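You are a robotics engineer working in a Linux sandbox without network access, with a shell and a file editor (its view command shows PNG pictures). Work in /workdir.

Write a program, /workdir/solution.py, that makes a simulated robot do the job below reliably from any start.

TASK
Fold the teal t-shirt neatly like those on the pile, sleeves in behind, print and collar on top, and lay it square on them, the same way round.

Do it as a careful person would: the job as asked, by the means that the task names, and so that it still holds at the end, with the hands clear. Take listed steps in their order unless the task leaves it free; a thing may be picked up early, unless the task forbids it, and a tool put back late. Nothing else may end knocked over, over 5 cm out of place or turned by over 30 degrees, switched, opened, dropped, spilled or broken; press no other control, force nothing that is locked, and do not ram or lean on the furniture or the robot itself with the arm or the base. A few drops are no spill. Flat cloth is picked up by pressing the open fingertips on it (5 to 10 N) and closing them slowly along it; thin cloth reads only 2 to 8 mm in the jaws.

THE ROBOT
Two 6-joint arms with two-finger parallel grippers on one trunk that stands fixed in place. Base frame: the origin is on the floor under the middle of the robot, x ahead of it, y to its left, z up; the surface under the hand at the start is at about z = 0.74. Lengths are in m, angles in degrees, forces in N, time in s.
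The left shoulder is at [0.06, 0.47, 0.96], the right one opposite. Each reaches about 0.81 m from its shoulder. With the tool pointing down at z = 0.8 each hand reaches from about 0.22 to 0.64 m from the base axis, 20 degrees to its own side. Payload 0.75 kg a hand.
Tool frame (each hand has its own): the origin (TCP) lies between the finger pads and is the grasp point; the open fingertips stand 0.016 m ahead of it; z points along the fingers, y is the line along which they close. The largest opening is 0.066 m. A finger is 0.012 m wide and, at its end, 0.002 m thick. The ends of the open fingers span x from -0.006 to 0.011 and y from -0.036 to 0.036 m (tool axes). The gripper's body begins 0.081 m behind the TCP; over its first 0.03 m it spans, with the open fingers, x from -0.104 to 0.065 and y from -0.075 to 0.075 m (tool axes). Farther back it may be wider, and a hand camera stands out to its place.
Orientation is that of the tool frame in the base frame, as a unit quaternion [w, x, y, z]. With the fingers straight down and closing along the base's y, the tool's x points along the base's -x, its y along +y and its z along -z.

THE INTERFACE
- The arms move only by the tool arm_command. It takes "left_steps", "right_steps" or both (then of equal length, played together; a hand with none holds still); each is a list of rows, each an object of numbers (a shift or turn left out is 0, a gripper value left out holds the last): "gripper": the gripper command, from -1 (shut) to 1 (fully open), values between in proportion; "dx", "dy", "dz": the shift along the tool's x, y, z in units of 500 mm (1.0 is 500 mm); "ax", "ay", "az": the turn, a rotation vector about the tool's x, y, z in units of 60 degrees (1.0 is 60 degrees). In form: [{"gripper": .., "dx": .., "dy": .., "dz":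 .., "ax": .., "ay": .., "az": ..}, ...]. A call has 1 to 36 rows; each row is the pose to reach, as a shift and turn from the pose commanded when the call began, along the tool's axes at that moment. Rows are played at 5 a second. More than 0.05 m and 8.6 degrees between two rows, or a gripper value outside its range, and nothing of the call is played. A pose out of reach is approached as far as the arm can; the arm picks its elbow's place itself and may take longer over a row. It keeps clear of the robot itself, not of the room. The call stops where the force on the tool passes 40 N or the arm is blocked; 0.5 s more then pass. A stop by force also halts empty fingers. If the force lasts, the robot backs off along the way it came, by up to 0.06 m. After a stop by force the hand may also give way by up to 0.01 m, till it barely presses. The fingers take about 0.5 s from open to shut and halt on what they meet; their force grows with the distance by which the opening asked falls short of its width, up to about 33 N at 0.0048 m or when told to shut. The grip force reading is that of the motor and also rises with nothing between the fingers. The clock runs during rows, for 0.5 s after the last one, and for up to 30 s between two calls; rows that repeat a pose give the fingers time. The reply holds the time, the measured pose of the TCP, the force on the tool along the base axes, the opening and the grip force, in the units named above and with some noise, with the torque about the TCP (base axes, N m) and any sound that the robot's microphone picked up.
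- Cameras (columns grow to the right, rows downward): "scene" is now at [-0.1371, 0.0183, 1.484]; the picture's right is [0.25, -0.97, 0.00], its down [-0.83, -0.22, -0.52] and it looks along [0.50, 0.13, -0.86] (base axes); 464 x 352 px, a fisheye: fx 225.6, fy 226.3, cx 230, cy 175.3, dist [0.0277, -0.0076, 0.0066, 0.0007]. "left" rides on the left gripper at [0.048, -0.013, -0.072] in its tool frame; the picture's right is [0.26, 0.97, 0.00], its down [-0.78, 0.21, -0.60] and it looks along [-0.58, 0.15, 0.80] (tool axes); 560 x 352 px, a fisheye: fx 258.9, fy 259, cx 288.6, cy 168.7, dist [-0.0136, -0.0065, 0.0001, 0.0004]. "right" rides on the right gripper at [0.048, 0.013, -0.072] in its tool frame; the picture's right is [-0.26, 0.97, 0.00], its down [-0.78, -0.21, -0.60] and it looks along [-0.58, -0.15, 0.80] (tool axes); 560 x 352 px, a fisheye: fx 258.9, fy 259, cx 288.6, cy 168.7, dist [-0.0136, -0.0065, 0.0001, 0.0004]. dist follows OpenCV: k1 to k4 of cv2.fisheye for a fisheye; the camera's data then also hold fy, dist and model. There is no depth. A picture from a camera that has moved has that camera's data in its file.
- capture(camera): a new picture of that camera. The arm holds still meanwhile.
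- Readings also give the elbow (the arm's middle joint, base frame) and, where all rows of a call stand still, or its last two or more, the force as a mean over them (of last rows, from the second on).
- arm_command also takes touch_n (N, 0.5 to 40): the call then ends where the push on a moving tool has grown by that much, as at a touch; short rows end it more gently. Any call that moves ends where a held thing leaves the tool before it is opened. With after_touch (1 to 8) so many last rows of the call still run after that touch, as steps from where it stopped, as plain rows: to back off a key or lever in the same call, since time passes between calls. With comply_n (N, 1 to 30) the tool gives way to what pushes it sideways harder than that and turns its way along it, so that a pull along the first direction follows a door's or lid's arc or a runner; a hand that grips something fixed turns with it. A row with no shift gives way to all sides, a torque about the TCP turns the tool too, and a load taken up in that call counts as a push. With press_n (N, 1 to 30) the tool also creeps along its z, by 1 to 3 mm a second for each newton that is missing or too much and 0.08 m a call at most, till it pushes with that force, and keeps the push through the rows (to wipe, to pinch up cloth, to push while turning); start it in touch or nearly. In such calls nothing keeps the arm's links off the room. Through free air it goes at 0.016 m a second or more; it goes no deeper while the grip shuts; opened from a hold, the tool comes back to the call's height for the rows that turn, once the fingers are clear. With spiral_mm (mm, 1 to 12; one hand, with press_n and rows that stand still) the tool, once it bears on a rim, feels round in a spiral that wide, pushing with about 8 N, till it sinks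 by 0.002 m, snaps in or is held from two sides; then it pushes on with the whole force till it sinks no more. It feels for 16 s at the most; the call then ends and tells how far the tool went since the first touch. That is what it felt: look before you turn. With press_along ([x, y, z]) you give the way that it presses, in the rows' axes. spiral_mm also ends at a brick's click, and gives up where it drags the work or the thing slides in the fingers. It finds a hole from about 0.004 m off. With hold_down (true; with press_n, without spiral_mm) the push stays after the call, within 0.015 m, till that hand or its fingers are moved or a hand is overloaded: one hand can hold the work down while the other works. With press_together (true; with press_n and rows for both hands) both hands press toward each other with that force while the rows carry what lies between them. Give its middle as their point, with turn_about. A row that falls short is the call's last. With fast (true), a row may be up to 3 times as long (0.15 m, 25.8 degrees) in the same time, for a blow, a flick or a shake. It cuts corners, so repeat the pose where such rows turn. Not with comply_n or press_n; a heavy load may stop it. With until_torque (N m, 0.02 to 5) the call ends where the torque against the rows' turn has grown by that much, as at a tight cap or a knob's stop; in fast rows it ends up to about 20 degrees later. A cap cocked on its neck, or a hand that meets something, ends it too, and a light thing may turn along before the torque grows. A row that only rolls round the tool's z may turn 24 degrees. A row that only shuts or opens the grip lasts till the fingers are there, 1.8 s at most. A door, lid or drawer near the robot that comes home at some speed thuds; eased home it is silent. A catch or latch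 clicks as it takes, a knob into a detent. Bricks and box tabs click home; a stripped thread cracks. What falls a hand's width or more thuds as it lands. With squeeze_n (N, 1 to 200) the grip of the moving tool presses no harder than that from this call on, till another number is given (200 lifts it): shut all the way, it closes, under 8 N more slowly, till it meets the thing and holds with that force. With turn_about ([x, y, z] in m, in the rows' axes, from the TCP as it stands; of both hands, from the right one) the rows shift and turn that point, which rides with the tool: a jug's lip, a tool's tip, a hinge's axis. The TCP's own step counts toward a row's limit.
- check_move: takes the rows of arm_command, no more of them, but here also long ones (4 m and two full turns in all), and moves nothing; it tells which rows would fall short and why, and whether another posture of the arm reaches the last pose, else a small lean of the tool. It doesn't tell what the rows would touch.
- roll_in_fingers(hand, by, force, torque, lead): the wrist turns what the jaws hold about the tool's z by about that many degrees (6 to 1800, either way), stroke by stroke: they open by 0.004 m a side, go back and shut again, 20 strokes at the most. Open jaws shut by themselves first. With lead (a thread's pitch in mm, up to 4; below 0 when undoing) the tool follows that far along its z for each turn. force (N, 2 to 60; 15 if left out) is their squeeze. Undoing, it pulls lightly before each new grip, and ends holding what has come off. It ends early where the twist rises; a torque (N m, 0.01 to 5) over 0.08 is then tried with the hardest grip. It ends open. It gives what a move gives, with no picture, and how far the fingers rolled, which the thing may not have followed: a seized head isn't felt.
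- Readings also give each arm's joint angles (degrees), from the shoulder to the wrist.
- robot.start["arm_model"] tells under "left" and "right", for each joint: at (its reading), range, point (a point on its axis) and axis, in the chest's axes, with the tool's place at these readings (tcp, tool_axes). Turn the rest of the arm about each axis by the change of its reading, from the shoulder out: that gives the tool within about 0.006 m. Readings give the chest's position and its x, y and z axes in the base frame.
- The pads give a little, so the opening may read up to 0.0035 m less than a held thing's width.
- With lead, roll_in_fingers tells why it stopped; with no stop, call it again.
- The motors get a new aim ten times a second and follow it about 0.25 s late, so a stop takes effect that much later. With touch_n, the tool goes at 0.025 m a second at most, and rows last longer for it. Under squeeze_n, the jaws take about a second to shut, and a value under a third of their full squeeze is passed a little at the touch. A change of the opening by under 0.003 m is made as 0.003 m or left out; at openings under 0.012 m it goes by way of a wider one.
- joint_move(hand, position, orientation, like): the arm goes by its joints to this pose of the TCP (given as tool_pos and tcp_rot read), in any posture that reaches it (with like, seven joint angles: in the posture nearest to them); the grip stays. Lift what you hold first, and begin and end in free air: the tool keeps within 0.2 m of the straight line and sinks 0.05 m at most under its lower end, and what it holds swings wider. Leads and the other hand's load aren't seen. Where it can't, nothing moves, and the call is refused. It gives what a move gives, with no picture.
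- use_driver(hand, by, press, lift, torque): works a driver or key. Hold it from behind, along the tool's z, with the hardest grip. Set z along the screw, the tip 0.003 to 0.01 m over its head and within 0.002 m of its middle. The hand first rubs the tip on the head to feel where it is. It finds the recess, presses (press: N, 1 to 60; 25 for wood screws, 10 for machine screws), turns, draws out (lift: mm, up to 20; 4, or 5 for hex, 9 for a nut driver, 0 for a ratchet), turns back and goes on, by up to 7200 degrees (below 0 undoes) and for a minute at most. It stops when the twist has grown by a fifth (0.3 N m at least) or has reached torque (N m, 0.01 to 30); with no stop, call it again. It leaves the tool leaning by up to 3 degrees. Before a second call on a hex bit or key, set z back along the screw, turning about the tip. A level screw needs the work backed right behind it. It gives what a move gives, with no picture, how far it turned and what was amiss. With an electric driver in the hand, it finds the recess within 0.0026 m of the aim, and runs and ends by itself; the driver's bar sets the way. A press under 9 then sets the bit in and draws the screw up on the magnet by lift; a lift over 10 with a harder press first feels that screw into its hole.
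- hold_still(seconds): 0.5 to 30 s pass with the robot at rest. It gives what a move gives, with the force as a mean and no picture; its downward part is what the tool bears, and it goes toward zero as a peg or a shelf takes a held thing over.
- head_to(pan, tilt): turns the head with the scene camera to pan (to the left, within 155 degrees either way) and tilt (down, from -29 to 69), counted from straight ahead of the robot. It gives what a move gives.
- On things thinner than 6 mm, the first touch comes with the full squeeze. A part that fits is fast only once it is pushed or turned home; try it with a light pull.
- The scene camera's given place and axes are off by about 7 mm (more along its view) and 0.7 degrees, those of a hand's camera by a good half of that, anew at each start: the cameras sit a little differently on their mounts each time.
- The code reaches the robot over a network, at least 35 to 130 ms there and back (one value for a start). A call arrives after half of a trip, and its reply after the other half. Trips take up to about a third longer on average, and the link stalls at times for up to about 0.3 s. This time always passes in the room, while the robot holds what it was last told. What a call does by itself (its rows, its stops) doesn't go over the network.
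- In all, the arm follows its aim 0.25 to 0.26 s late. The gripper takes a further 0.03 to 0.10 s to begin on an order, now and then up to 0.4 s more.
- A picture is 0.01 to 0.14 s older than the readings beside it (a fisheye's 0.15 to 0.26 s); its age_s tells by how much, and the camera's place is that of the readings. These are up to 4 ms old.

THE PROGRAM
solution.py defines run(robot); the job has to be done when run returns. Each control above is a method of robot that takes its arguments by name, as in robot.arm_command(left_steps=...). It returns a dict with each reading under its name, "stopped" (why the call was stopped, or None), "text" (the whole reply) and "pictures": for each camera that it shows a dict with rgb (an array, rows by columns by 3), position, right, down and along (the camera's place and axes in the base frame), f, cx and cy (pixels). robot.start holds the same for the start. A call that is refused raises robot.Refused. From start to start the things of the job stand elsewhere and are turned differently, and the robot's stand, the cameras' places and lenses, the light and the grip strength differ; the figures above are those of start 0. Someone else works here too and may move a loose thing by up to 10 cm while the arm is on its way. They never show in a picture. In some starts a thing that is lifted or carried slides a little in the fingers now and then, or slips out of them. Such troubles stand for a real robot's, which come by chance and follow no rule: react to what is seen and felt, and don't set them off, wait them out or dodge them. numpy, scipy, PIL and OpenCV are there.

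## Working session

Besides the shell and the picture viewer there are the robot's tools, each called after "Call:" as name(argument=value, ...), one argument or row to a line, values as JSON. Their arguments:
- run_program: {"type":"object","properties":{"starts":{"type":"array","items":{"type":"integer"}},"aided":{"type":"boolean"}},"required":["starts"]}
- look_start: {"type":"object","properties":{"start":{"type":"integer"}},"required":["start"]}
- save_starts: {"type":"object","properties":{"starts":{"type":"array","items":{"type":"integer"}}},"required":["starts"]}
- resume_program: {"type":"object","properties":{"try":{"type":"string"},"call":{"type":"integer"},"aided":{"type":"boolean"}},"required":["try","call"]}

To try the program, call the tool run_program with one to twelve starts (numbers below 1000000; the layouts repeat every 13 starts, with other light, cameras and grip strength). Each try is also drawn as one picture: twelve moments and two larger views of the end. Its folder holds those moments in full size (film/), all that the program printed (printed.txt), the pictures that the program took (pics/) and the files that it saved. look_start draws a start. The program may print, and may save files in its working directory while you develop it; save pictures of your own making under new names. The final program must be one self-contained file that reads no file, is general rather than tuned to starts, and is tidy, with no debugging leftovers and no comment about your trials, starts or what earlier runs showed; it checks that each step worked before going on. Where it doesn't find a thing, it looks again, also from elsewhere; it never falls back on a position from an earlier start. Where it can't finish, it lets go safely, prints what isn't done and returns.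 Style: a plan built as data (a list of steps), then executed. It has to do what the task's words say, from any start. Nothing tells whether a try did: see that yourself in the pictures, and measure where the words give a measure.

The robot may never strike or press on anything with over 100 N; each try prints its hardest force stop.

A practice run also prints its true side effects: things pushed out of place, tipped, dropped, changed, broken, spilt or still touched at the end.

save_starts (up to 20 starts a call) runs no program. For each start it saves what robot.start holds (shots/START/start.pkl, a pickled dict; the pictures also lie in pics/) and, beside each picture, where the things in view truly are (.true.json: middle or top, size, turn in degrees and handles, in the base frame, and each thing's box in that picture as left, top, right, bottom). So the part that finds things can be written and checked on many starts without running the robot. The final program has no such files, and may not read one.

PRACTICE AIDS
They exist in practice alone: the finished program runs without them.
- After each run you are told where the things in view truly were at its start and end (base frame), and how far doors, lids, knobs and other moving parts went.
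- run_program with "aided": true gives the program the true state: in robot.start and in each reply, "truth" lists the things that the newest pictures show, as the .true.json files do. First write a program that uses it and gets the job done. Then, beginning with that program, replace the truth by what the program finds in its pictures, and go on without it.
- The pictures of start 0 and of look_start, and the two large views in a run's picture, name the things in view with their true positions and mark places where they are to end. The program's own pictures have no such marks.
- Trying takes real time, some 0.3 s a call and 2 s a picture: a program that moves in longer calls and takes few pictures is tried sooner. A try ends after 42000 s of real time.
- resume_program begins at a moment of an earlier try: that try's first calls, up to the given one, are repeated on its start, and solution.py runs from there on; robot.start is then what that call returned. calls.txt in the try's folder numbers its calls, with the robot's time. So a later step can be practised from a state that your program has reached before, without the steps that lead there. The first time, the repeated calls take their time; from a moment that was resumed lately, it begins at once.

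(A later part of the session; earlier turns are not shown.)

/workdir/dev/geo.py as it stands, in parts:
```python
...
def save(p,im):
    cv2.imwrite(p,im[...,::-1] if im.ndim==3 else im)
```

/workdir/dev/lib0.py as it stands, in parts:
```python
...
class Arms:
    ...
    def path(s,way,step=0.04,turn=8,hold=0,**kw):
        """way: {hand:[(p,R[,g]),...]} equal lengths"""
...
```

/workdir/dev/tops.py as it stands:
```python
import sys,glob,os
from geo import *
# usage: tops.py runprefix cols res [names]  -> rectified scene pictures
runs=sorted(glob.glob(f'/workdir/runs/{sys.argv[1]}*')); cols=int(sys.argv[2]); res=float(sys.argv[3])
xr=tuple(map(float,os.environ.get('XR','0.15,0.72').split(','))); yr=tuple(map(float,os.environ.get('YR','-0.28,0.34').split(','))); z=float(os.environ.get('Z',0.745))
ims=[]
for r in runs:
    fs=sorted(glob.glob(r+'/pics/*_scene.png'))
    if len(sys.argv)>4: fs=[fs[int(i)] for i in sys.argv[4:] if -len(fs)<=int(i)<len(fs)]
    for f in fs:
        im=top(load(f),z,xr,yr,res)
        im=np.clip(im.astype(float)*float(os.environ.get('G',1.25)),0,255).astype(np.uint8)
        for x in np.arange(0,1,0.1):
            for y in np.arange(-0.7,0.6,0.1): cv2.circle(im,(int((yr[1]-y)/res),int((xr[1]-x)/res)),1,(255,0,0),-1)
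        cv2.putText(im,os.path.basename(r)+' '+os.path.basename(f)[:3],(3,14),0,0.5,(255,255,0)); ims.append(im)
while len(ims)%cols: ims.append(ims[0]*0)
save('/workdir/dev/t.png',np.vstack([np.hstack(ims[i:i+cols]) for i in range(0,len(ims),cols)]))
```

Call:
run_program(
  starts=[0,1,2,3,4,5,6,7,8,10,11,12],
  aided=true,
)

```text
start 0: the program crashed; ended at 59 s after 39 calls; force stops 2, the hardest at 40 N; side effects: none; picture: runs/006_start0/film.png
truly, at the start (base frame, m): teal t-shirt middle [0.423, 0.035, 0.742], its own corners (two of the hem, then the upper outer ends) [[0.192, 0.142, 0.742], [0.252, -0.153, 0.742], [0.567, -0.171, 0.743], [0.476, 0.281, 0.743]], the middle of its top edge [0.599, 0.071, 0.742], 100% lying open; folded teal t-shirt middle [0.344, -0.401, 0.791], turned -78.0 degrees; folded teal t-shirt middle [0.343, -0.392, 0.77], turned -76.0 degrees; folded teal t-shirt middle [0.34, -0.399, 0.75], turned -79.0 degrees
truly, at the end (base frame, m): teal t-shirt middle [0.457, 0.047, 0.746], its own corners (two of the hem, then the upper outer ends) [[0.256, -0.022, 0.742], [0.354, -0.144, 0.742], [0.527, 0.134, 0.748], [0.485, 0.135, 0.741]], the middle of its top edge [0.599, 0.148, 0.742], 64% lying open; folded teal t-shirt middle [0.343, -0.392, 0.77], turned -76.0 degrees; folded teal t-shirt middle [0.344, -0.401, 0.791], turned -78.0 degrees; folded teal t-shirt middle [0.34, -0.399, 0.75], turned -79.0 degrees
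STOP [('left hand out of reach, approached as far as the arm can', 'row 11 (row 11: the arm would meet the other arm; short by 0.01 m and 6.0 degrees)')]
STOP stopped in row 1 (left hand): the arm was blocked (arm near the other arm); the commanded pose is now the measured one
STOP stopped in row 8 (right hand): the force on the tool passed its limit at 40 N (the readings are from after the stop); the commanded pose is now the me
STOP stopped in row 4 (right hand): the force on the tool passed its limit at 40 N (the readings are from after the stop); the commanded pose is now the me
Traceback (most recent call last):
  File "solution.py", line 193, in run
    edge=fold(A,P,B,d,w2,0.20 if mode=='flip' else 0.18,0.16 if mode=='flip' else 0.13,10,5,0.04 if mode=='flip' else 0.07,shift,base=0.003)+d*0.012
         ~~~~^^^^^^^^^^^^^^^^^^^^^^^^^^^^^^^^^^^^^^^^^^^^^^^^^^^^^^^^^^^^^^^^^^^^^^^^^^^^^^^^^^^^^^^^^^^^^^^^^^^^^^^^^^^^^^^^^^^^^^^^^^^^^^^
  File "solution.py", line 138, in fold
    pinch(A,{h:(P[h],B[h]) for h in HANDS},w,n=1,base=base)
    ~~~~~^^^^^^^^^^^^^^^^^^^^^^^^^^^^^^^^^^^^^^^^^^^^^^^^^^
  File "solution.py", line 108, in pinch
    A.play({h:[W(xy,base-depth,R,gv(w*(1-(i+1)/n))) for i in range(n)] for h,(xy,R) in tg.items()}); A.show('shut',tg)
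    ~~~~~~^^^^^^^^^^^^^^^^^^^^^^^^^^^^^^^^^^^^^^^^^^^^^^^^^^^^^^^^^^^^^^^^^^^^^^^^^^^^^^^^^^^^^^^^^
  File "solution.py", line 26, in play
    s.last=s.r.arm_command(**args,**kw)
           ~~~~~~~~~~~~~~~^^^^^^^^^^^^^
Refused: row 1 steps farther than a row can; nothing moved

start 1: the program crashed; ended at 60 s after 39 calls; force stops 2, the hardest at 40 N; side effects: none; picture: runs/006_start1/film.png
truly, at the start (base frame, m): teal t-shirt middle [0.453, 0.061, 0.742], its own corners (two of the hem, then the upper outer ends) [[0.244, 0.206, 0.742], [0.252, -0.095, 0.742], [0.56, -0.166, 0.743], [0.547, 0.294, 0.743]], the middle of its top edge [0.633, 0.066, 0.742], 100% lying open; folded teal t-shirt middle [0.348, -0.386, 0.791], turned -84.0 degrees; folded teal t-shirt middle [0.348, -0.378, 0.77], turned -83.0 degrees; folded teal t-shirt middle [0.344, -0.385, 0.75], turned -86.0 degrees
truly, at the end (base frame, m): teal t-shirt middle [0.457, 0.06, 0.747], its own corners (two of the hem, then the upper outer ends) [[0.279, -0.04, 0.742], [0.356, -0.115, 0.742], [0.528, 0.143, 0.745], [0.525, 0.12, 0.741]], the middle of its top edge [0.594, 0.162, 0.742], 63% lying open; folded teal t-shirt middle [0.348, -0.378, 0.77], turned -83.0 degrees; folded teal t-shirt middle [0.348, -0.386, 0.791], turned -84.0 degrees; folded teal t-shirt middle [0.344, -0.385, 0.75], turned -86.0 degrees
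STOP [('left hand out of reach, approached as far as the arm can', 'row 10 (row 10: the arm would meet the other arm; short by 0.004 m and 2.0 degrees)')]
STOP stopped in row 1 (left hand): the arm was blocked (arm near the other arm); the commanded pose is now the measured one
STOP stopped in row 8 (right hand): the force on the tool passed its limit at 40 N (the readings are from after the stop); the commanded pose is now the me
STOP stopped in row 3 (right hand): the force on the tool passed its limit at 40 N (the readings are from after the stop); the commanded pose is now the me
Traceback (most recent call last):
  File "solution.py", line 193, in run
    edge=fold(A,P,B,d,w2,0.20 if mode=='flip' else 0.18,0.16 if mode=='flip' else 0.13,10,5,0.04 if mode=='flip' else 0.07,shift,base=0.003)+d*0.012
         ~~~~^^^^^^^^^^^^^^^^^^^^^^^^^^^^^^^^^^^^^^^^^^^^^^^^^^^^^^^^^^^^^^^^^^^^^^^^^^^^^^^^^^^^^^^^^^^^^^^^^^^^^^^^^^^^^^^^^^^^^^^^^^^^^^^
  File "solution.py", line 138, in fold
    pinch(A,{h:(P[h],B[h]) for h in HANDS},w,n=1,base=base)
    ~~~~~^^^^^^^^^^^^^^^^^^^^^^^^^^^^^^^^^^^^^^^^^^^^^^^^^^
  File "solution.py", line 108, in pinch
    A.play({h:[W(xy,base-depth,R,gv(w*(1-(i+1)/n))) for i in range(n)] for h,(xy,R) in tg.items()}); A.show('shut',tg)
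    ~~~~~~^^^^^^^^^^^^^^^^^^^^^^^^^^^^^^^^^^^^^^^^^^^^^^^^^^^^^^^^^^^^^^^^^^^^^^^^^^^^^^^^^^^^^^^^^
  File "solution.py", line 26, in play
    s.last=s.r.arm_command(**args,**kw)
           ~~~~~~~~~~~~~~~^^^^^^^^^^^^^
Refused: row 1 steps farther than a row can; nothing moved

start 2: the program ran to its end; ended at 95 s after 70 calls; force stops 0; side effects: none; picture: runs/006_start2/film.png
truly, at the start (base frame, m): teal t-shirt middle [0.423, 0.016, 0.742], its own corners (two of the hem, then the upper outer ends) [[0.241, 0.195, 0.742], [0.198, -0.103, 0.742], [0.49, -0.226, 0.743], [0.556, 0.23, 0.743]], the middle of its top edge [0.601, -0.01, 0.742], 100% lying open; folded teal t-shirt middle [0.357, -0.362, 0.791], turned -79.0 degrees; folded teal t-shirt middle [0.357, -0.353, 0.77], turned -77.0 degrees; folded teal t-shirt middle [0.353, -0.361, 0.75], turned -80.0 degrees
truly, at the end (base frame, m): teal t-shirt middle [0.351, -0.368, 0.813], its own corners (two of the hem, then the upper outer ends) [[0.377, -0.363, 0.802], [0.356, -0.374, 0.802], [0.464, -0.431, 0.754], [0.427, -0.254, 0.768]], the middle of its top edge [0.443, -0.368, 0.809], 33% lying open; ink tub middle [0.77, -0.58, 0.796], turned -78.0 degrees; folded teal t-shirt middle [0.357, -0.362, 0.791], turned -79.0 degrees; folded teal t-shirt middle [0.357, -0.353, 0.77], turned -77.0 degrees; folded teal t-shirt middle [0.353, -0.361, 0.75], turned -80.0 degrees
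STOP [('left hand out of reach, approached as far as the arm can', 'row 11 (row 11: the arm would meet the other arm; short by 0.011 m and 7.0 degrees)')]
STOP stopped in row 2 (left hand): the arm was blocked (arm near the other arm); the commanded pose is now the measured one
STOP [('right hand out of reach, approached as far as the arm can', 'row 2 (row 2: joint 2 at its end (1 is at the shoulder); short by 0.01 m and 0.0 degre
STOP [('right hand out of reach, approached as far as the arm can', 'row 1 (row 1: joint 2 at its end (1 is at the shoulder); short by 0.01 m and 1.0 degre
STOP [('right hand out of reach, approached as far as the arm can', 'row 2 (row 2: joint 2 at its end (1 is at the shoulder); short by 0.013 m and 1.0 degr
wall 2034

start 3: the program ran to its end; ended at 85 s after 70 calls; force stops 0; side effects: none; picture: runs/006_start3/film.png
truly, at the start (base frame, m): teal t-shirt middle [0.474, -0.041, 0.742], its own corners (two of the hem, then the upper outer ends) [[0.274, 0.117, 0.742], [0.263, -0.184, 0.742], [0.566, -0.275, 0.743], [0.583, 0.185, 0.743]], the middle of its top edge [0.654, -0.048, 0.742], 100% lying open; folded teal t-shirt middle [0.453, -0.484, 0.791], turned -112.0 degrees; folded teal t-shirt middle [0.453, -0.48, 0.77], turned -111.0 degrees; folded teal t-shirt middle [0.445, -0.484, 0.75], turned -114.0 degrees
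truly, at the end (base frame, m): teal t-shirt middle [0.472, -0.474, 0.815], its own corners (two of the hem, then the upper outer ends) [[0.497, -0.399, 0.803], [0.49, -0.538, 0.809], [0.52, -0.471, 0.824], [0.587, -0.43, 0.741]], the middle of its top edge [0.524, -0.556, 0.806], 28% lying open; folded teal t-shirt middle [0.453, -0.484, 0.791], turned -112.0 degrees; folded teal t-shirt middle [0.453, -0.48, 0.77], turned -111.0 degrees; folded teal t-shirt middle [0.445, -0.484, 0.75], turned -114.0 degrees; ink tub middle [0.87, -0.68, 0.796], turned -78.0 degrees
STOP [('left hand out of reach, approached as far as the arm can', 'row 11 (row 11: the arm would meet the other arm; short by 0.011 m and 6.0 degrees)')]
STOP [('left hand out of reach, approached as far as the arm can', 'row 1 (row 1: the arm would meet the other arm; short by 0.009 m and 4.0 degrees)'), ('
STOP [('right hand out of reach, approached as far as the arm can', 'row 8 (row 8: joint 2 at its end (1 is at the shoulder); short by 0.039 m and 0.0 degr
STOP [('right hand out of reach, approached as far as the arm can', 'row 2 (row 2: joint 2 at its end (1 is at the shoulder); short by 0.017 m and 0.0 degr
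STOP [('right hand out of reach, approached as far as the arm can', 'row 1 (row 1: joint 2 at its end (1 is at the shoulder); short by 0.031 m and 0.0 degr
STOP [('left hand out of reach, approached as far as the arm can', "row 3 (row 3: the arm can't take that pose from this posture; short by 0.005 m and 0.0 
STOP [('left hand out of reach, approached as far as the arm can', "row 1 (row 1: the arm can't take that pose from this posture; short by 0.017 m and 1.0 
STOP [('right hand out of reach, approached as far as the arm can', 'row 2 (row 2: joint 2 at its end (1 is at the shoulder); short by 0.025 m and 1.0 degr
STOP [('right hand out of reach, approached as far as the arm can', 'row 7 (row 7: joint 2 at its end (1 is at the shoulder); short by 0.01 m and 0.0 degre
STOP [('right hand out of reach, approached as far as the arm can', 'row 2 (row 2: joint 2 at its end (1 is at the shoulder); short by 0.015 m and 1.0 degr
STOP [('right hand out of reach, approached as far as the arm can', 'row 1 (row 1: joint 2 at its end (1 is at the shoulder); short by 0.015 m and 1.0 degr
wall 1940

start 4: the program ran to its end; ended at 87 s after 70 calls; force stops 0; side effects: none; picture: runs/006_start4/film.png
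truly, at the start (base frame, m): teal t-shirt middle [0.495, -0.087, 0.742], its own corners (two of the hem, then the upper outer ends) [[0.26, 0.011, 0.742], [0.332, -0.282, 0.742], [0.648, -0.286, 0.743], [0.538, 0.161, 0.743]], the middle of its top edge [0.67, -0.044, 0.742], 100% lying open; folded teal t-shirt middle [0.367, -0.467, 0.791], turned -102.0 degrees; folded teal t-shirt middle [0.368, -0.462, 0.77], turned -101.0 degrees; folded teal t-shirt middle [0.36, -0.467, 0.75], turned -104.0 degrees
truly, at the end (base frame, m): teal t-shirt middle [0.338, -0.027, 0.76], its own corners (two of the hem, then the upper outer ends) [[0.261, -0.017, 0.757], [0.26, -0.15, 0.742], [0.347, 0.03, 0.741], [0.306, -0.064, 0.751]], the middle of its top edge [0.266, -0.006, 0.742], 24% lying open; folded teal t-shirt middle [0.367, -0.467, 0.791], turned -102.0 degrees; folded teal t-shirt middle [0.368, -0.462, 0.77], turned -101.0 degrees; folded teal t-shirt middle [0.36, -0.467, 0.75], turned -104.0 degrees; ink tub middle [0.82, -0.73, 0.796], turned -78.0 degrees
STOP [('left hand out of reach, approached as far as the arm can', 'row 10 (row 10: the arm would meet the other arm; short by 0.007 m and 4.0 degrees)')]
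STOP [('left hand out of reach, approached as far as the arm can', 'row 1 (row 1: the arm would meet the other arm; short by 0.015 m and 7.0 degrees)'), ('
STOP [('right hand out of reach, approached as far as the arm can', 'row 8 (row 8: joint 2 at its end (1 is at the shoulder); short by 0.037 m and 0.0 degr
STOP [('right hand out of reach, approached as far as the arm can', 'row 2 (row 2: joint 2 at its end (1 is at the shoulder); short by 0.016 m and 0.0 degr
STOP [('left hand out of reach, approached as far as the arm can', "row 1 (row 1: the arm can't take that pose from this posture; short by 0.013 m and 1.0 
STOP [('right hand out of reach, approached as far as the arm can', 'row 11 (row 11: joint 2 at its end (1 is at the shoulder); short by 0.02 m and 1.0 deg
STOP [('right hand out of reach, approached as far as the arm can', 'row 1 (row 1: joint 2 at its end (1 is at the shoulder); short by 0.023 m and 0.0 degr
STOP [('right hand out of reach, approached as far as the arm can', 'row 2 (row 2: joint 2 at its end (1 is at the shoulder); short by 0.011 m and 0.0 degr
STOP [('right hand out of reach, approached as far as the arm can', 'row 1 (row 1: joint 2 at its end (1 is at the shoulder); short by 0.01 m and 0.0 degre
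wall 1526

start 5: the program crashed; ended at 60 s after 39 calls; force stops 0; side effects: none; picture: runs/006_start5/film.png
truly, at the start (base frame, m): teal t-shirt middle [0.484, 0.015, 0.742], its own corners (two of the hem, then the upper outer ends) [[0.344, 0.227, 0.742], [0.24, -0.056, 0.743], [0.5, -0.236, 0.743], [0.658, 0.197, 0.743]], the middle of its top edge [0.654, -0.047, 0.742], 100% lying open; folded teal t-shirt middle [0.38, -0.409, 0.791], turned -60.0 degrees; folded teal t-shirt middle [0.376, -0.408, 0.77], turned -59.0 degrees; folded teal t-shirt middle [0.375, -0.414, 0.75], turned -61.0 degrees
truly, at the end (base frame, m): teal t-shirt middle [0.448, 0.061, 0.747], its own corners (two of the hem, then the upper outer ends) [[0.27, -0.041, 0.742], [0.346, -0.126, 0.741], [0.497, 0.154, 0.746], [0.528, 0.13, 0.741]], the middle of its top edge [0.578, 0.174, 0.742], 60% lying open; folded teal t-shirt middle [0.376, -0.408, 0.77], turned -59.0 degrees; folded teal t-shirt middle [0.38, -0.409, 0.791], turned -60.0 degrees; folded teal t-shirt middle [0.375, -0.414, 0.75], turned -61.0 degrees
STOP [('left hand out of reach, approached as far as the arm can', 'row 10 (row 10: the arm would meet the other arm; short by 0.007 m and 4.0 degrees)')]
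STOP [('left hand out of reach, approached as far as the arm can', 'row 1 (row 1: the arm would meet the other arm; short by 0.014 m and 7.0 degrees)'), ('
STOP [('right hand out of reach, approached as far as the arm can', 'row 7 (row 7: joint 2 at its end (1 is at the shoulder); short by 0.017 m and 5.0 degr
STOP [('right hand out of reach, approached as far as the arm can', 'row 1 (row 1: joint 2 at its end (1 is at the shoulder); short by 0.015 m and 1.0 degr
Traceback (most recent call last):
  File "solution.py", line 193, in run
    edge=fold(A,P,B,d,w2,0.20 if mode=='flip' else 0.18,0.16 if mode=='flip' else 0.13,10,5,0.04 if mode=='flip' else 0.07,shift,base=0.003)+d*0.012
         ~~~~^^^^^^^^^^^^^^^^^^^^^^^^^^^^^^^^^^^^^^^^^^^^^^^^^^^^^^^^^^^^^^^^^^^^^^^^^^^^^^^^^^^^^^^^^^^^^^^^^^^^^^^^^^^^^^^^^^^^^^^^^^^^^^^
  File "solution.py", line 138, in fold
    pinch(A,{h:(P[h],B[h]) for h in HANDS},w,n=1,base=base)
    ~~~~~^^^^^^^^^^^^^^^^^^^^^^^^^^^^^^^^^^^^^^^^^^^^^^^^^^
  File "solution.py", line 108, in pinch
    A.play({h:[W(xy,base-depth,R,gv(w*(1-(i+1)/n))) for i in range(n)] for h,(xy,R) in tg.items()}); A.show('shut',tg)
    ~~~~~~^^^^^^^^^^^^^^^^^^^^^^^^^^^^^^^^^^^^^^^^^^^^^^^^^^^^^^^^^^^^^^^^^^^^^^^^^^^^^^^^^^^^^^^^^
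  File "solution.py", line 26, in play
    s.last=s.r.arm_command(**args,**kw)
           ~~~~~~~~~~~~~~~^^^^^^^^^^^^^
Refused: row 1 steps farther than a row can; nothing moved

start 6: the program ran to its end; ended at 87 s after 67 calls; force stops 0; side effects: none; picture: runs/006_start6/film.png
truly, at the start (base frame, m): teal t-shirt middle [0.426, -0.061, 0.742], its own corners (two of the hem, then the upper outer ends) [[0.225, 0.095, 0.742], [0.216, -0.206, 0.742], [0.52, -0.294, 0.743], [0.534, 0.166, 0.743]], the middle of its top edge [0.606, -0.067, 0.742], 100% lying open; folded teal t-shirt middle [0.365, -0.437, 0.791], turned -110.0 degrees; folded teal t-shirt middle [0.365, -0.433, 0.77], turned -109.0 degrees; folded teal t-shirt middle [0.357, -0.437, 0.75], turned -111.0 degrees
truly, at the end (base frame, m): teal t-shirt middle [0.342, -0.396, 0.801], its own corners (two of the hem, then the upper outer ends) [[0.321, -0.244, 0.742], [0.331, -0.308, 0.765], [0.39, -0.425, 0.802], [0.391, -0.334, 0.741]], the middle of its top edge [0.447, -0.47, 0.814], 35% lying open; folded teal t-shirt middle [0.361, -0.456, 0.791], turned -103.0 degrees; folded teal t-shirt middle [0.365, -0.433, 0.77], turned -108.0 degrees; ink tub middle [0.77, -0.68, 0.796], turned -78.0 degrees; folded teal t-shirt middle [0.357, -0.437, 0.75], turned -111.0 degrees
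STOP [('left hand out of reach, approached as far as the arm can', 'row 11 (row 11: the arm would meet the other arm; short by 0.01 m and 5.0 degrees)')]
STOP stopped in row 2 (left hand): the arm was blocked (arm near the other arm); the commanded pose is now the measured one
STOP [('right hand out of reach, approached as far as the arm can', 'row 3 (row 3: joint 2 at its end (1 is at the shoulder); short by 0.019 m and 1.0 degr
wall 1919

start 7: the program crashed; ended at 59 s after 39 calls; force stops 2, the hardest at 40 N; side effects: none; picture: runs/006_start7/film.png
truly, at the start (base frame, m): teal t-shirt middle [0.441, -0.047, 0.742], its own corners (two of the hem, then the upper outer ends) [[0.215, 0.069, 0.742], [0.262, -0.228, 0.742], [0.577, -0.259, 0.743], [0.504, 0.196, 0.743]], the middle of its top edge [0.619, -0.019, 0.742], 100% lying open; folded teal t-shirt middle [0.346, -0.446, 0.791], turned -72.0 degrees; folded teal t-shirt middle [0.344, -0.437, 0.77], turned -71.0 degrees; folded teal t-shirt middle [0.341, -0.445, 0.75], turned -73.0 degrees
truly, at the end (base frame, m): teal t-shirt middle [0.455, 0.055, 0.747], its own corners (two of the hem, then the upper outer ends) [[0.264, -0.039, 0.742], [0.354, -0.123, 0.742], [0.512, 0.135, 0.748], [0.525, 0.126, 0.741]], the middle of its top edge [0.589, 0.162, 0.742], 63% lying open; folded teal t-shirt middle [0.344, -0.437, 0.77], turned -71.0 degrees; folded teal t-shirt middle [0.346, -0.446, 0.791], turned -72.0 degrees; folded teal t-shirt middle [0.341, -0.445, 0.75], turned -73.0 degrees
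STOP [('left hand out of reach, approached as far as the arm can', 'row 10 (row 10: the arm would meet the other arm; short by 0.003 m and 2.0 degrees)')]
STOP stopped in row 2 (left hand): the arm was blocked (arm near the other arm); the commanded pose is now the measured one
STOP stopped in row 8 (right hand): the force on the tool passed its limit at 40 N (the readings are from after the stop); the commanded pose is now the me
STOP stopped in row 3 (right hand): the force on the tool passed its limit at 40 N (the readings are from after the stop); the commanded pose is now the me
Traceback (most recent call last):
  File "solution.py", line 193, in run
    edge=fold(A,P,B,d,w2,0.20 if mode=='flip' else 0.18,0.16 if mode=='flip' else 0.13,10,5,0.04 if mode=='flip' else 0.07,shift,base=0.003)+d*0.012
         ~~~~^^^^^^^^^^^^^^^^^^^^^^^^^^^^^^^^^^^^^^^^^^^^^^^^^^^^^^^^^^^^^^^^^^^^^^^^^^^^^^^^^^^^^^^^^^^^^^^^^^^^^^^^^^^^^^^^^^^^^^^^^^^^^^^
  File "solution.py", line 138, in fold
    pinch(A,{h:(P[h],B[h]) for h in HANDS},w,n=1,base=base)
    ~~~~~^^^^^^^^^^^^^^^^^^^^^^^^^^^^^^^^^^^^^^^^^^^^^^^^^^
  File "solution.py", line 108, in pinch
    A.play({h:[W(xy,base-depth,R,gv(w*(1-(i+1)/n))) for i in range(n)] for h,(xy,R) in tg.items()}); A.show('shut',tg)
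    ~~~~~~^^^^^^^^^^^^^^^^^^^^^^^^^^^^^^^^^^^^^^^^^^^^^^^^^^^^^^^^^^^^^^^^^^^^^^^^^^^^^^^^^^^^^^^^^
  File "solution.py", line 26, in play
    s.last=s.r.arm_command(**args,**kw)
           ~~~~~~~~~~~~~~~^^^^^^^^^^^^^
Refused: row 1 steps farther than a row can; nothing moved

start 8: the program ran to its end; ended at 84 s after 70 calls; force stops 0; side effects: none; picture: runs/006_start8/film.png
truly, at the start (base frame, m): teal t-shirt middle [0.433, -0.077, 0.742], its own corners (two of the hem, then the upper outer ends) [[0.211, 0.048, 0.742], [0.247, -0.251, 0.742], [0.561, -0.293, 0.743], [0.505, 0.164, 0.743]], the middle of its top edge [0.612, -0.055, 0.742], 100% lying open; folded teal t-shirt middle [0.363, -0.419, 0.791], turned -71.0 degrees; folded teal t-shirt middle [0.361, -0.41, 0.77], turned -70.0 degrees; folded teal t-shirt middle [0.358, -0.418, 0.75], turned -72.0 degrees
truly, at the end (base frame, m): teal t-shirt middle [0.458, 0.043, 0.745], its own corners (two of the hem, then the upper outer ends) [[0.251, -0.021, 0.742], [0.345, -0.138, 0.742], [0.516, 0.134, 0.746], [0.533, 0.11, 0.741]], the middle of its top edge [0.593, 0.153, 0.742], 65% lying open; folded teal t-shirt middle [0.363, -0.419, 0.791], turned -71.0 degrees; folded teal t-shirt middle [0.361, -0.41, 0.77], turned -70.0 degrees; ink tub middle [0.77, -0.68, 0.796], turned -78.0 degrees; folded teal t-shirt middle [0.358, -0.418, 0.75], turned -72.0 degrees
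STOP [('left hand out of reach, approached as far as the arm can', 'row 10 (row 10: the arm would meet the other arm; short by 0.003 m and 2.0 degrees)')]
STOP stopped in row 2 (left hand): the arm was blocked (arm near the other arm); the commanded pose is now the measured one
STOP [('right hand out of reach, approached as far as the arm can', 'row 8 (row 8: joint 2 at its end (1 is at the shoulder); short by 0.019 m and 0.0 degr
STOP [('right hand out of reach, approached as far as the arm can', 'row 1 (row 1: joint 2 at its end (1 is at the shoulder); short by 0.01 m and 0.0 degre
STOP [('right hand out of reach, approached as far as the arm can', 'row 1 (row 1: joint 2 at its end (1 is at the shoulder); short by 0.024 m and 1.0 degr
STOP [('left hand out of reach, approached as far as the arm can', "row 1 (row 1: the arm can't take that pose from this posture; short by 0.006 m and 0.0 
STOP [('left hand out of reach, approached as far as the arm can', "row 1 (row 1: the arm can't take that pose from this posture; short by 0.018 m and 1.0 
STOP [('right hand out of reach, approached as far as the arm can', 'row 1 (row 1: joint 2 at its end (1 is at the shoulder); short by 0.006 m and 0.0 degr
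STOP [('right hand out of reach, approached as far as the arm can', 'row 6 (row 6: joint 2 at its end (1 is at the shoulder); short by 0.005 m and 1.0 degr
STOP [('right hand out of reach, approached as far as the arm can', 'row 2 (row 2: joint 2 at its end (1 is at the shoulder); short by 0.016 m and 0.0 degr
STOP [('right hand out of reach, approached as far as the arm can', 'row 1 (row 1: joint 2 at its end (1 is at the shoulder); short by 0.037 m and 1.0 degr
STOP [('right hand out of reach, approached as far as the arm can', 'row 1 (row 1: joint 2 at its end (1 is at the shoulder); short by 0.007 m and 1.0 degr
wall 1470

start 10: the program crashed; ended at 58 s after 39 calls; force stops 2, the hardest at 40 N; side effects: none; picture: runs/006_start10/film.png
truly, at the start (base frame, m): teal t-shirt middle [0.428, 0.04, 0.742], its own corners (two of the hem, then the upper outer ends) [[0.189, 0.127, 0.742], [0.275, -0.162, 0.742], [0.591, -0.152, 0.743], [0.46, 0.29, 0.743]], the middle of its top edge [0.601, 0.092, 0.742], 100% lying open; folded teal t-shirt middle [0.351, -0.337, 0.791], turned -114.0 degrees; folded teal t-shirt middle [0.35, -0.333, 0.77], turned -113.0 degrees; folded teal t-shirt middle [0.342, -0.337, 0.75], turned -116.0 degrees
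truly, at the end (base frame, m): teal t-shirt middle [0.468, 0.058, 0.746], its own corners (two of the hem, then the upper outer ends) [[0.276, -0.025, 0.742], [0.368, -0.133, 0.742], [0.532, 0.144, 0.746], [0.558, 0.106, 0.741]], the middle of its top edge [0.606, 0.164, 0.742], 62% lying open; folded teal t-shirt middle [0.351, -0.337, 0.791], turned -114.0 degrees; folded teal t-shirt middle [0.35, -0.333, 0.77], turned -113.0 degrees; folded teal t-shirt middle [0.342, -0.337, 0.75], turned -116.0 degrees
STOP [('left hand out of reach, approached as far as the arm can', 'row 11 (row 11: the arm would meet the other arm; short by 0.011 m and 6.0 degrees)')]
STOP stopped in row 1 (left hand): the arm was blocked (arm near the other arm); the commanded pose is now the measured one
STOP stopped in row 8 (right hand): the force on the tool passed its limit at 40 N (the readings are from after the stop); the commanded pose is now the me
STOP stopped in row 3 (right hand): the force on the tool passed its limit at 40 N (the readings are from after the stop); the commanded pose is now the me
Traceback (most recent call last):
  File "solution.py", line 193, in run
    edge=fold(A,P,B,d,w2,0.20 if mode=='flip' else 0.18,0.16 if mode=='flip' else 0.13,10,5,0.04 if mode=='flip' else 0.07,shift,base=0.003)+d*0.012
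         ~~~~^^^^^^^^^^^^^^^^^^^^^^^^^^^^^^^^^^^^^^^^^^^^^^^^^^^^^^^^^^^^^^^^^^^^^^^^^^^^^^^^^^^^^^^^^^^^^^^^^^^^^^^^^^^^^^^^^^^^^^^^^^^^^^^
  File "solution.py", line 138, in fold
    pinch(A,{h:(P[h],B[h]) for h in HANDS},w,n=1,base=base)
    ~~~~~^^^^^^^^^^^^^^^^^^^^^^^^^^^^^^^^^^^^^^^^^^^^^^^^^^
  File "solution.py", line 108, in pinch
    A.play({h:[W(xy,base-depth,R,gv(w*(1-(i+1)/n))) for i in range(n)] for h,(xy,R) in tg.items()}); A.show('shut',tg)
    ~~~~~~^^^^^^^^^^^^^^^^^^^^^^^^^^^^^^^^^^^^^^^^^^^^^^^^^^^^^^^^^^^^^^^^^^^^^^^^^^^^^^^^^^^^^^^^^
  File "solution.py", line 26, in play
    s.last=s.r.arm_command(**args,**kw)
           ~~~~~~~~~~~~~~~^^^^^^^^^^^^^
Refused: row 1 steps farther than a row can; nothing moved

start 11: the program ran to its end; ended at 94 s after 67 calls; force stops 0; side effects: none; picture: runs/006_start11/film.png
truly, at the start (base frame, m): teal t-shirt middle [0.502, -0.089, 0.742], its own corners (two of the hem, then the upper outer ends) [[0.292, 0.056, 0.742], [0.301, -0.245, 0.742], [0.61, -0.316, 0.743], [0.596, 0.144, 0.743]], the middle of its top edge [0.682, -0.084, 0.742], 100% lying open
truly, at the end (base frame, m): teal t-shirt middle [0.486, -0.468, 0.801], its own corners (two of the hem, then the upper outer ends) [[0.434, -0.323, 0.742], [0.429, -0.39, 0.759], [0.533, -0.493, 0.802], [0.516, -0.398, 0.746]], the middle of its top edge [0.601, -0.502, 0.803], 35% lying open; folded teal t-shirt middle [0.517, -0.514, 0.791], turned -85.0 degrees; folded teal t-shirt middle [0.518, -0.49, 0.77], turned -89.0 degrees; folded teal t-shirt middle [0.513, -0.496, 0.75], turned -92.0 degrees; ink tub middle [0.87, -0.68, 0.796], turned -78.0 degrees
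STOP [('left hand out of reach, approached as far as the arm can', 'row 11 (row 11: the arm would meet the other arm; short by 0.01 m and 5.0 degrees)')]
STOP stopped in row 1 (left hand): the arm was blocked (arm near the other arm); the commanded pose is now the measured one
STOP [('right hand out of reach, approached as far as the arm can', 'row 2 (row 2: joint 2 at its end (1 is at the shoulder); short by 0.01 m and 0.0 degre
STOP [('right hand out of reach, approached as far as the arm can', 'row 1 (row 1: joint 2 at its end (1 is at the shoulder); short by 0.011 m and 0.0 degr
STOP [('right hand out of reach, approached as far as the arm can', 'row 2 (row 2: joint 2 at its end (1 is at the shoulder); short by 0.01 m and 1.0 degre
wall 1986

start 12: the program crashed; ended at 53 s after 39 calls; force stops 0; side effects: none; picture: runs/006_start12/film.png
truly, at the start (base frame, m): teal t-shirt middle [0.401, 0.07, 0.742], its own corners (two of the hem, then the upper outer ends) [[0.198, 0.224, 0.742], [0.194, -0.077, 0.742], [0.498, -0.162, 0.743], [0.505, 0.298, 0.743]], the middle of its top edge [0.581, 0.067, 0.742], 100% lying open; folded teal t-shirt middle [0.337, -0.327, 0.791], turned -72.0 degrees; folded teal t-shirt middle [0.335, -0.318, 0.77], turned -71.0 degrees; folded teal t-shirt middle [0.332, -0.326, 0.75], turned -73.0 degrees
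truly, at the end (base frame, m): teal t-shirt middle [0.454, 0.045, 0.746], its own corners (two of the hem, then the upper outer ends) [[0.264, -0.037, 0.742], [0.345, -0.138, 0.741], [0.517, 0.135, 0.744], [0.519, 0.123, 0.741]], the middle of its top edge [0.592, 0.153, 0.742], 65% lying open; folded teal t-shirt middle [0.335, -0.318, 0.77], turned -71.0 degrees; folded teal t-shirt middle [0.337, -0.327, 0.791], turned -72.0 degrees; folded teal t-shirt middle [0.332, -0.326, 0.75], turned -73.0 degrees
STOP [('left hand out of reach, approached as far as the arm can', 'row 11 (row 11: the arm would meet the other arm; short by 0.008 m and 5.0 degrees)')]
STOP stopped in row 1 (left hand): the arm was blocked (hand on the other arm); the commanded pose is now the measured one
STOP [('right hand out of reach, approached as far as the arm can', 'row 8 (row 8: joint 2 at its end (1 is at the shoulder); short by 0.039 m and 0.0 degr
STOP [('right hand out of reach, approached as far as the arm can', 'row 1 (row 1: joint 2 at its end (1 is at the shoulder); short by 0.009 m and 0.0 degr
Traceback (most recent call last):
  File "solution.py", line 193, in run
    edge=fold(A,P,B,d,w2,0.20 if mode=='flip' else 0.18,0.16 if mode=='flip' else 0.13,10,5,0.04 if mode=='flip' else 0.07,shift,base=0.003)+d*0.012
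         ~~~~^^^^^^^^^^^^^^^^^^^^^^^^^^^^^^^^^^^^^^^^^^^^^^^^^^^^^^^^^^^^^^^^^^^^^^^^^^^^^^^^^^^^^^^^^^^^^^^^^^^^^^^^^^^^^^^^^^^^^^^^^^^^^^^
  File "solution.py", line 138, in fold
    pinch(A,{h:(P[h],B[h]) for h in HANDS},w,n=1,base=base)
    ~~~~~^^^^^^^^^^^^^^^^^^^^^^^^^^^^^^^^^^^^^^^^^^^^^^^^^^
  File "solution.py", line 108, in pinch
    A.play({h:[W(xy,base-depth,R,gv(w*(1-(i+1)/n))) for i in range(n)] for h,(xy,R) in tg.items()}); A.show('shut',tg)
    ~~~~~~^^^^^^^^^^^^^^^^^^^^^^^^^^^^^^^^^^^^^^^^^^^^^^^^^^^^^^^^^^^^^^^^^^^^^^^^^^^^^^^^^^^^^^^^^
  File "solution.py", line 26, in play
    s.last=s.r.arm_command(**args,**kw)
           ~~~~~~~~~~~~~~~^^^^^^^^^^^^^
Refused: row 1 steps farther than a row can; nothing moved
```

```bash
cd /workdir; ls runs/006_start0/pics/*.png | xargs -n1 basename | tr '\n' ' '; cd dev; XR=0.2,0.68 YR=-0.25,0.3 python3 tops.py 006 8 0.0024 6 7 9 
```

```text
000_left.png 000_right.png 000_scene.png 002_scene.png 010_scene.png 016_scene.png 019_right.png 020_scene.png 026_scene.png 029_right.png 030_scene.png 039_scene.png 040_scene.png 
```

```bash
cd /workdir
cd dev; XR=0.25,0.62 YR=-0.24,0.28 python3 tops.py 006 6 0.0017 6 
```

```text
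(no output)
```

View /workdir/dev/t.png

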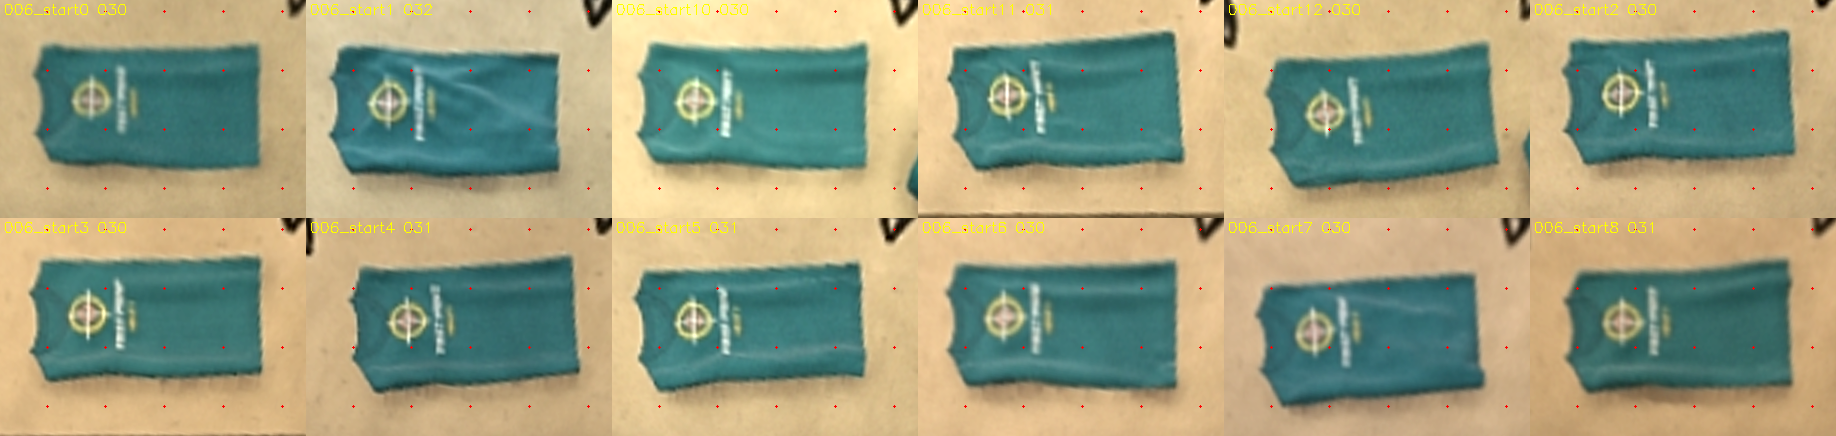

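```bash
cd /workdir/dev; cat > multi.py <<'E'
import sys,glob,os
from PIL import Image, ImageDraw
# multi.py out cols scale run:cam:idx,idx ...
out=sys.argv[1]; cols=int(sys.argv[2]); sc=float(sys.argv[3]); fs=[]
for a in sys.argv[4:]:
    run,cam,idx=a.split(':')
    for r in sorted(glob.glob(f'/workdir/runs/{run}')):
        L=sorted(glob.glob(f'{r}/pics/*_{cam}.png'))
        fs+=[L[int(i)] for i in idx.split(',') if -len(L)<=int(i)<len(L)]
W,H=int(480*sc),int(352*sc); o=Image.new('RGB',(W*cols,H*((len(fs)+cols-1)//cols)))
for i,f in enumerate(fs):
    im=Image.open(f).convert('RGB')
    if 'scene' not in f: im=im.rotate(180).crop((40,0,520,352))
    else: im=im.crop((130,70,370,246))
    im=im.resize((W,H),Image.LANCZOS); ImageDraw.Draw(im).text((5,5),f.split('/')[3][4:]+' '+os.path.basename(f),fill=(255,255,0)); o.paste(im,((i%cols)*W,(i//cols)*H))
o.save(out)
E
python3 multi.py t2.png 5 0.75 006_start2:right:-5,-4,-3,-1 006_start2:scene:-1 006_start2:left:-6,-5,-4,-3,-1 006_start3:left:-6,-5,-4,-3 006_start3:right:-1
```

```text
(no output)
```

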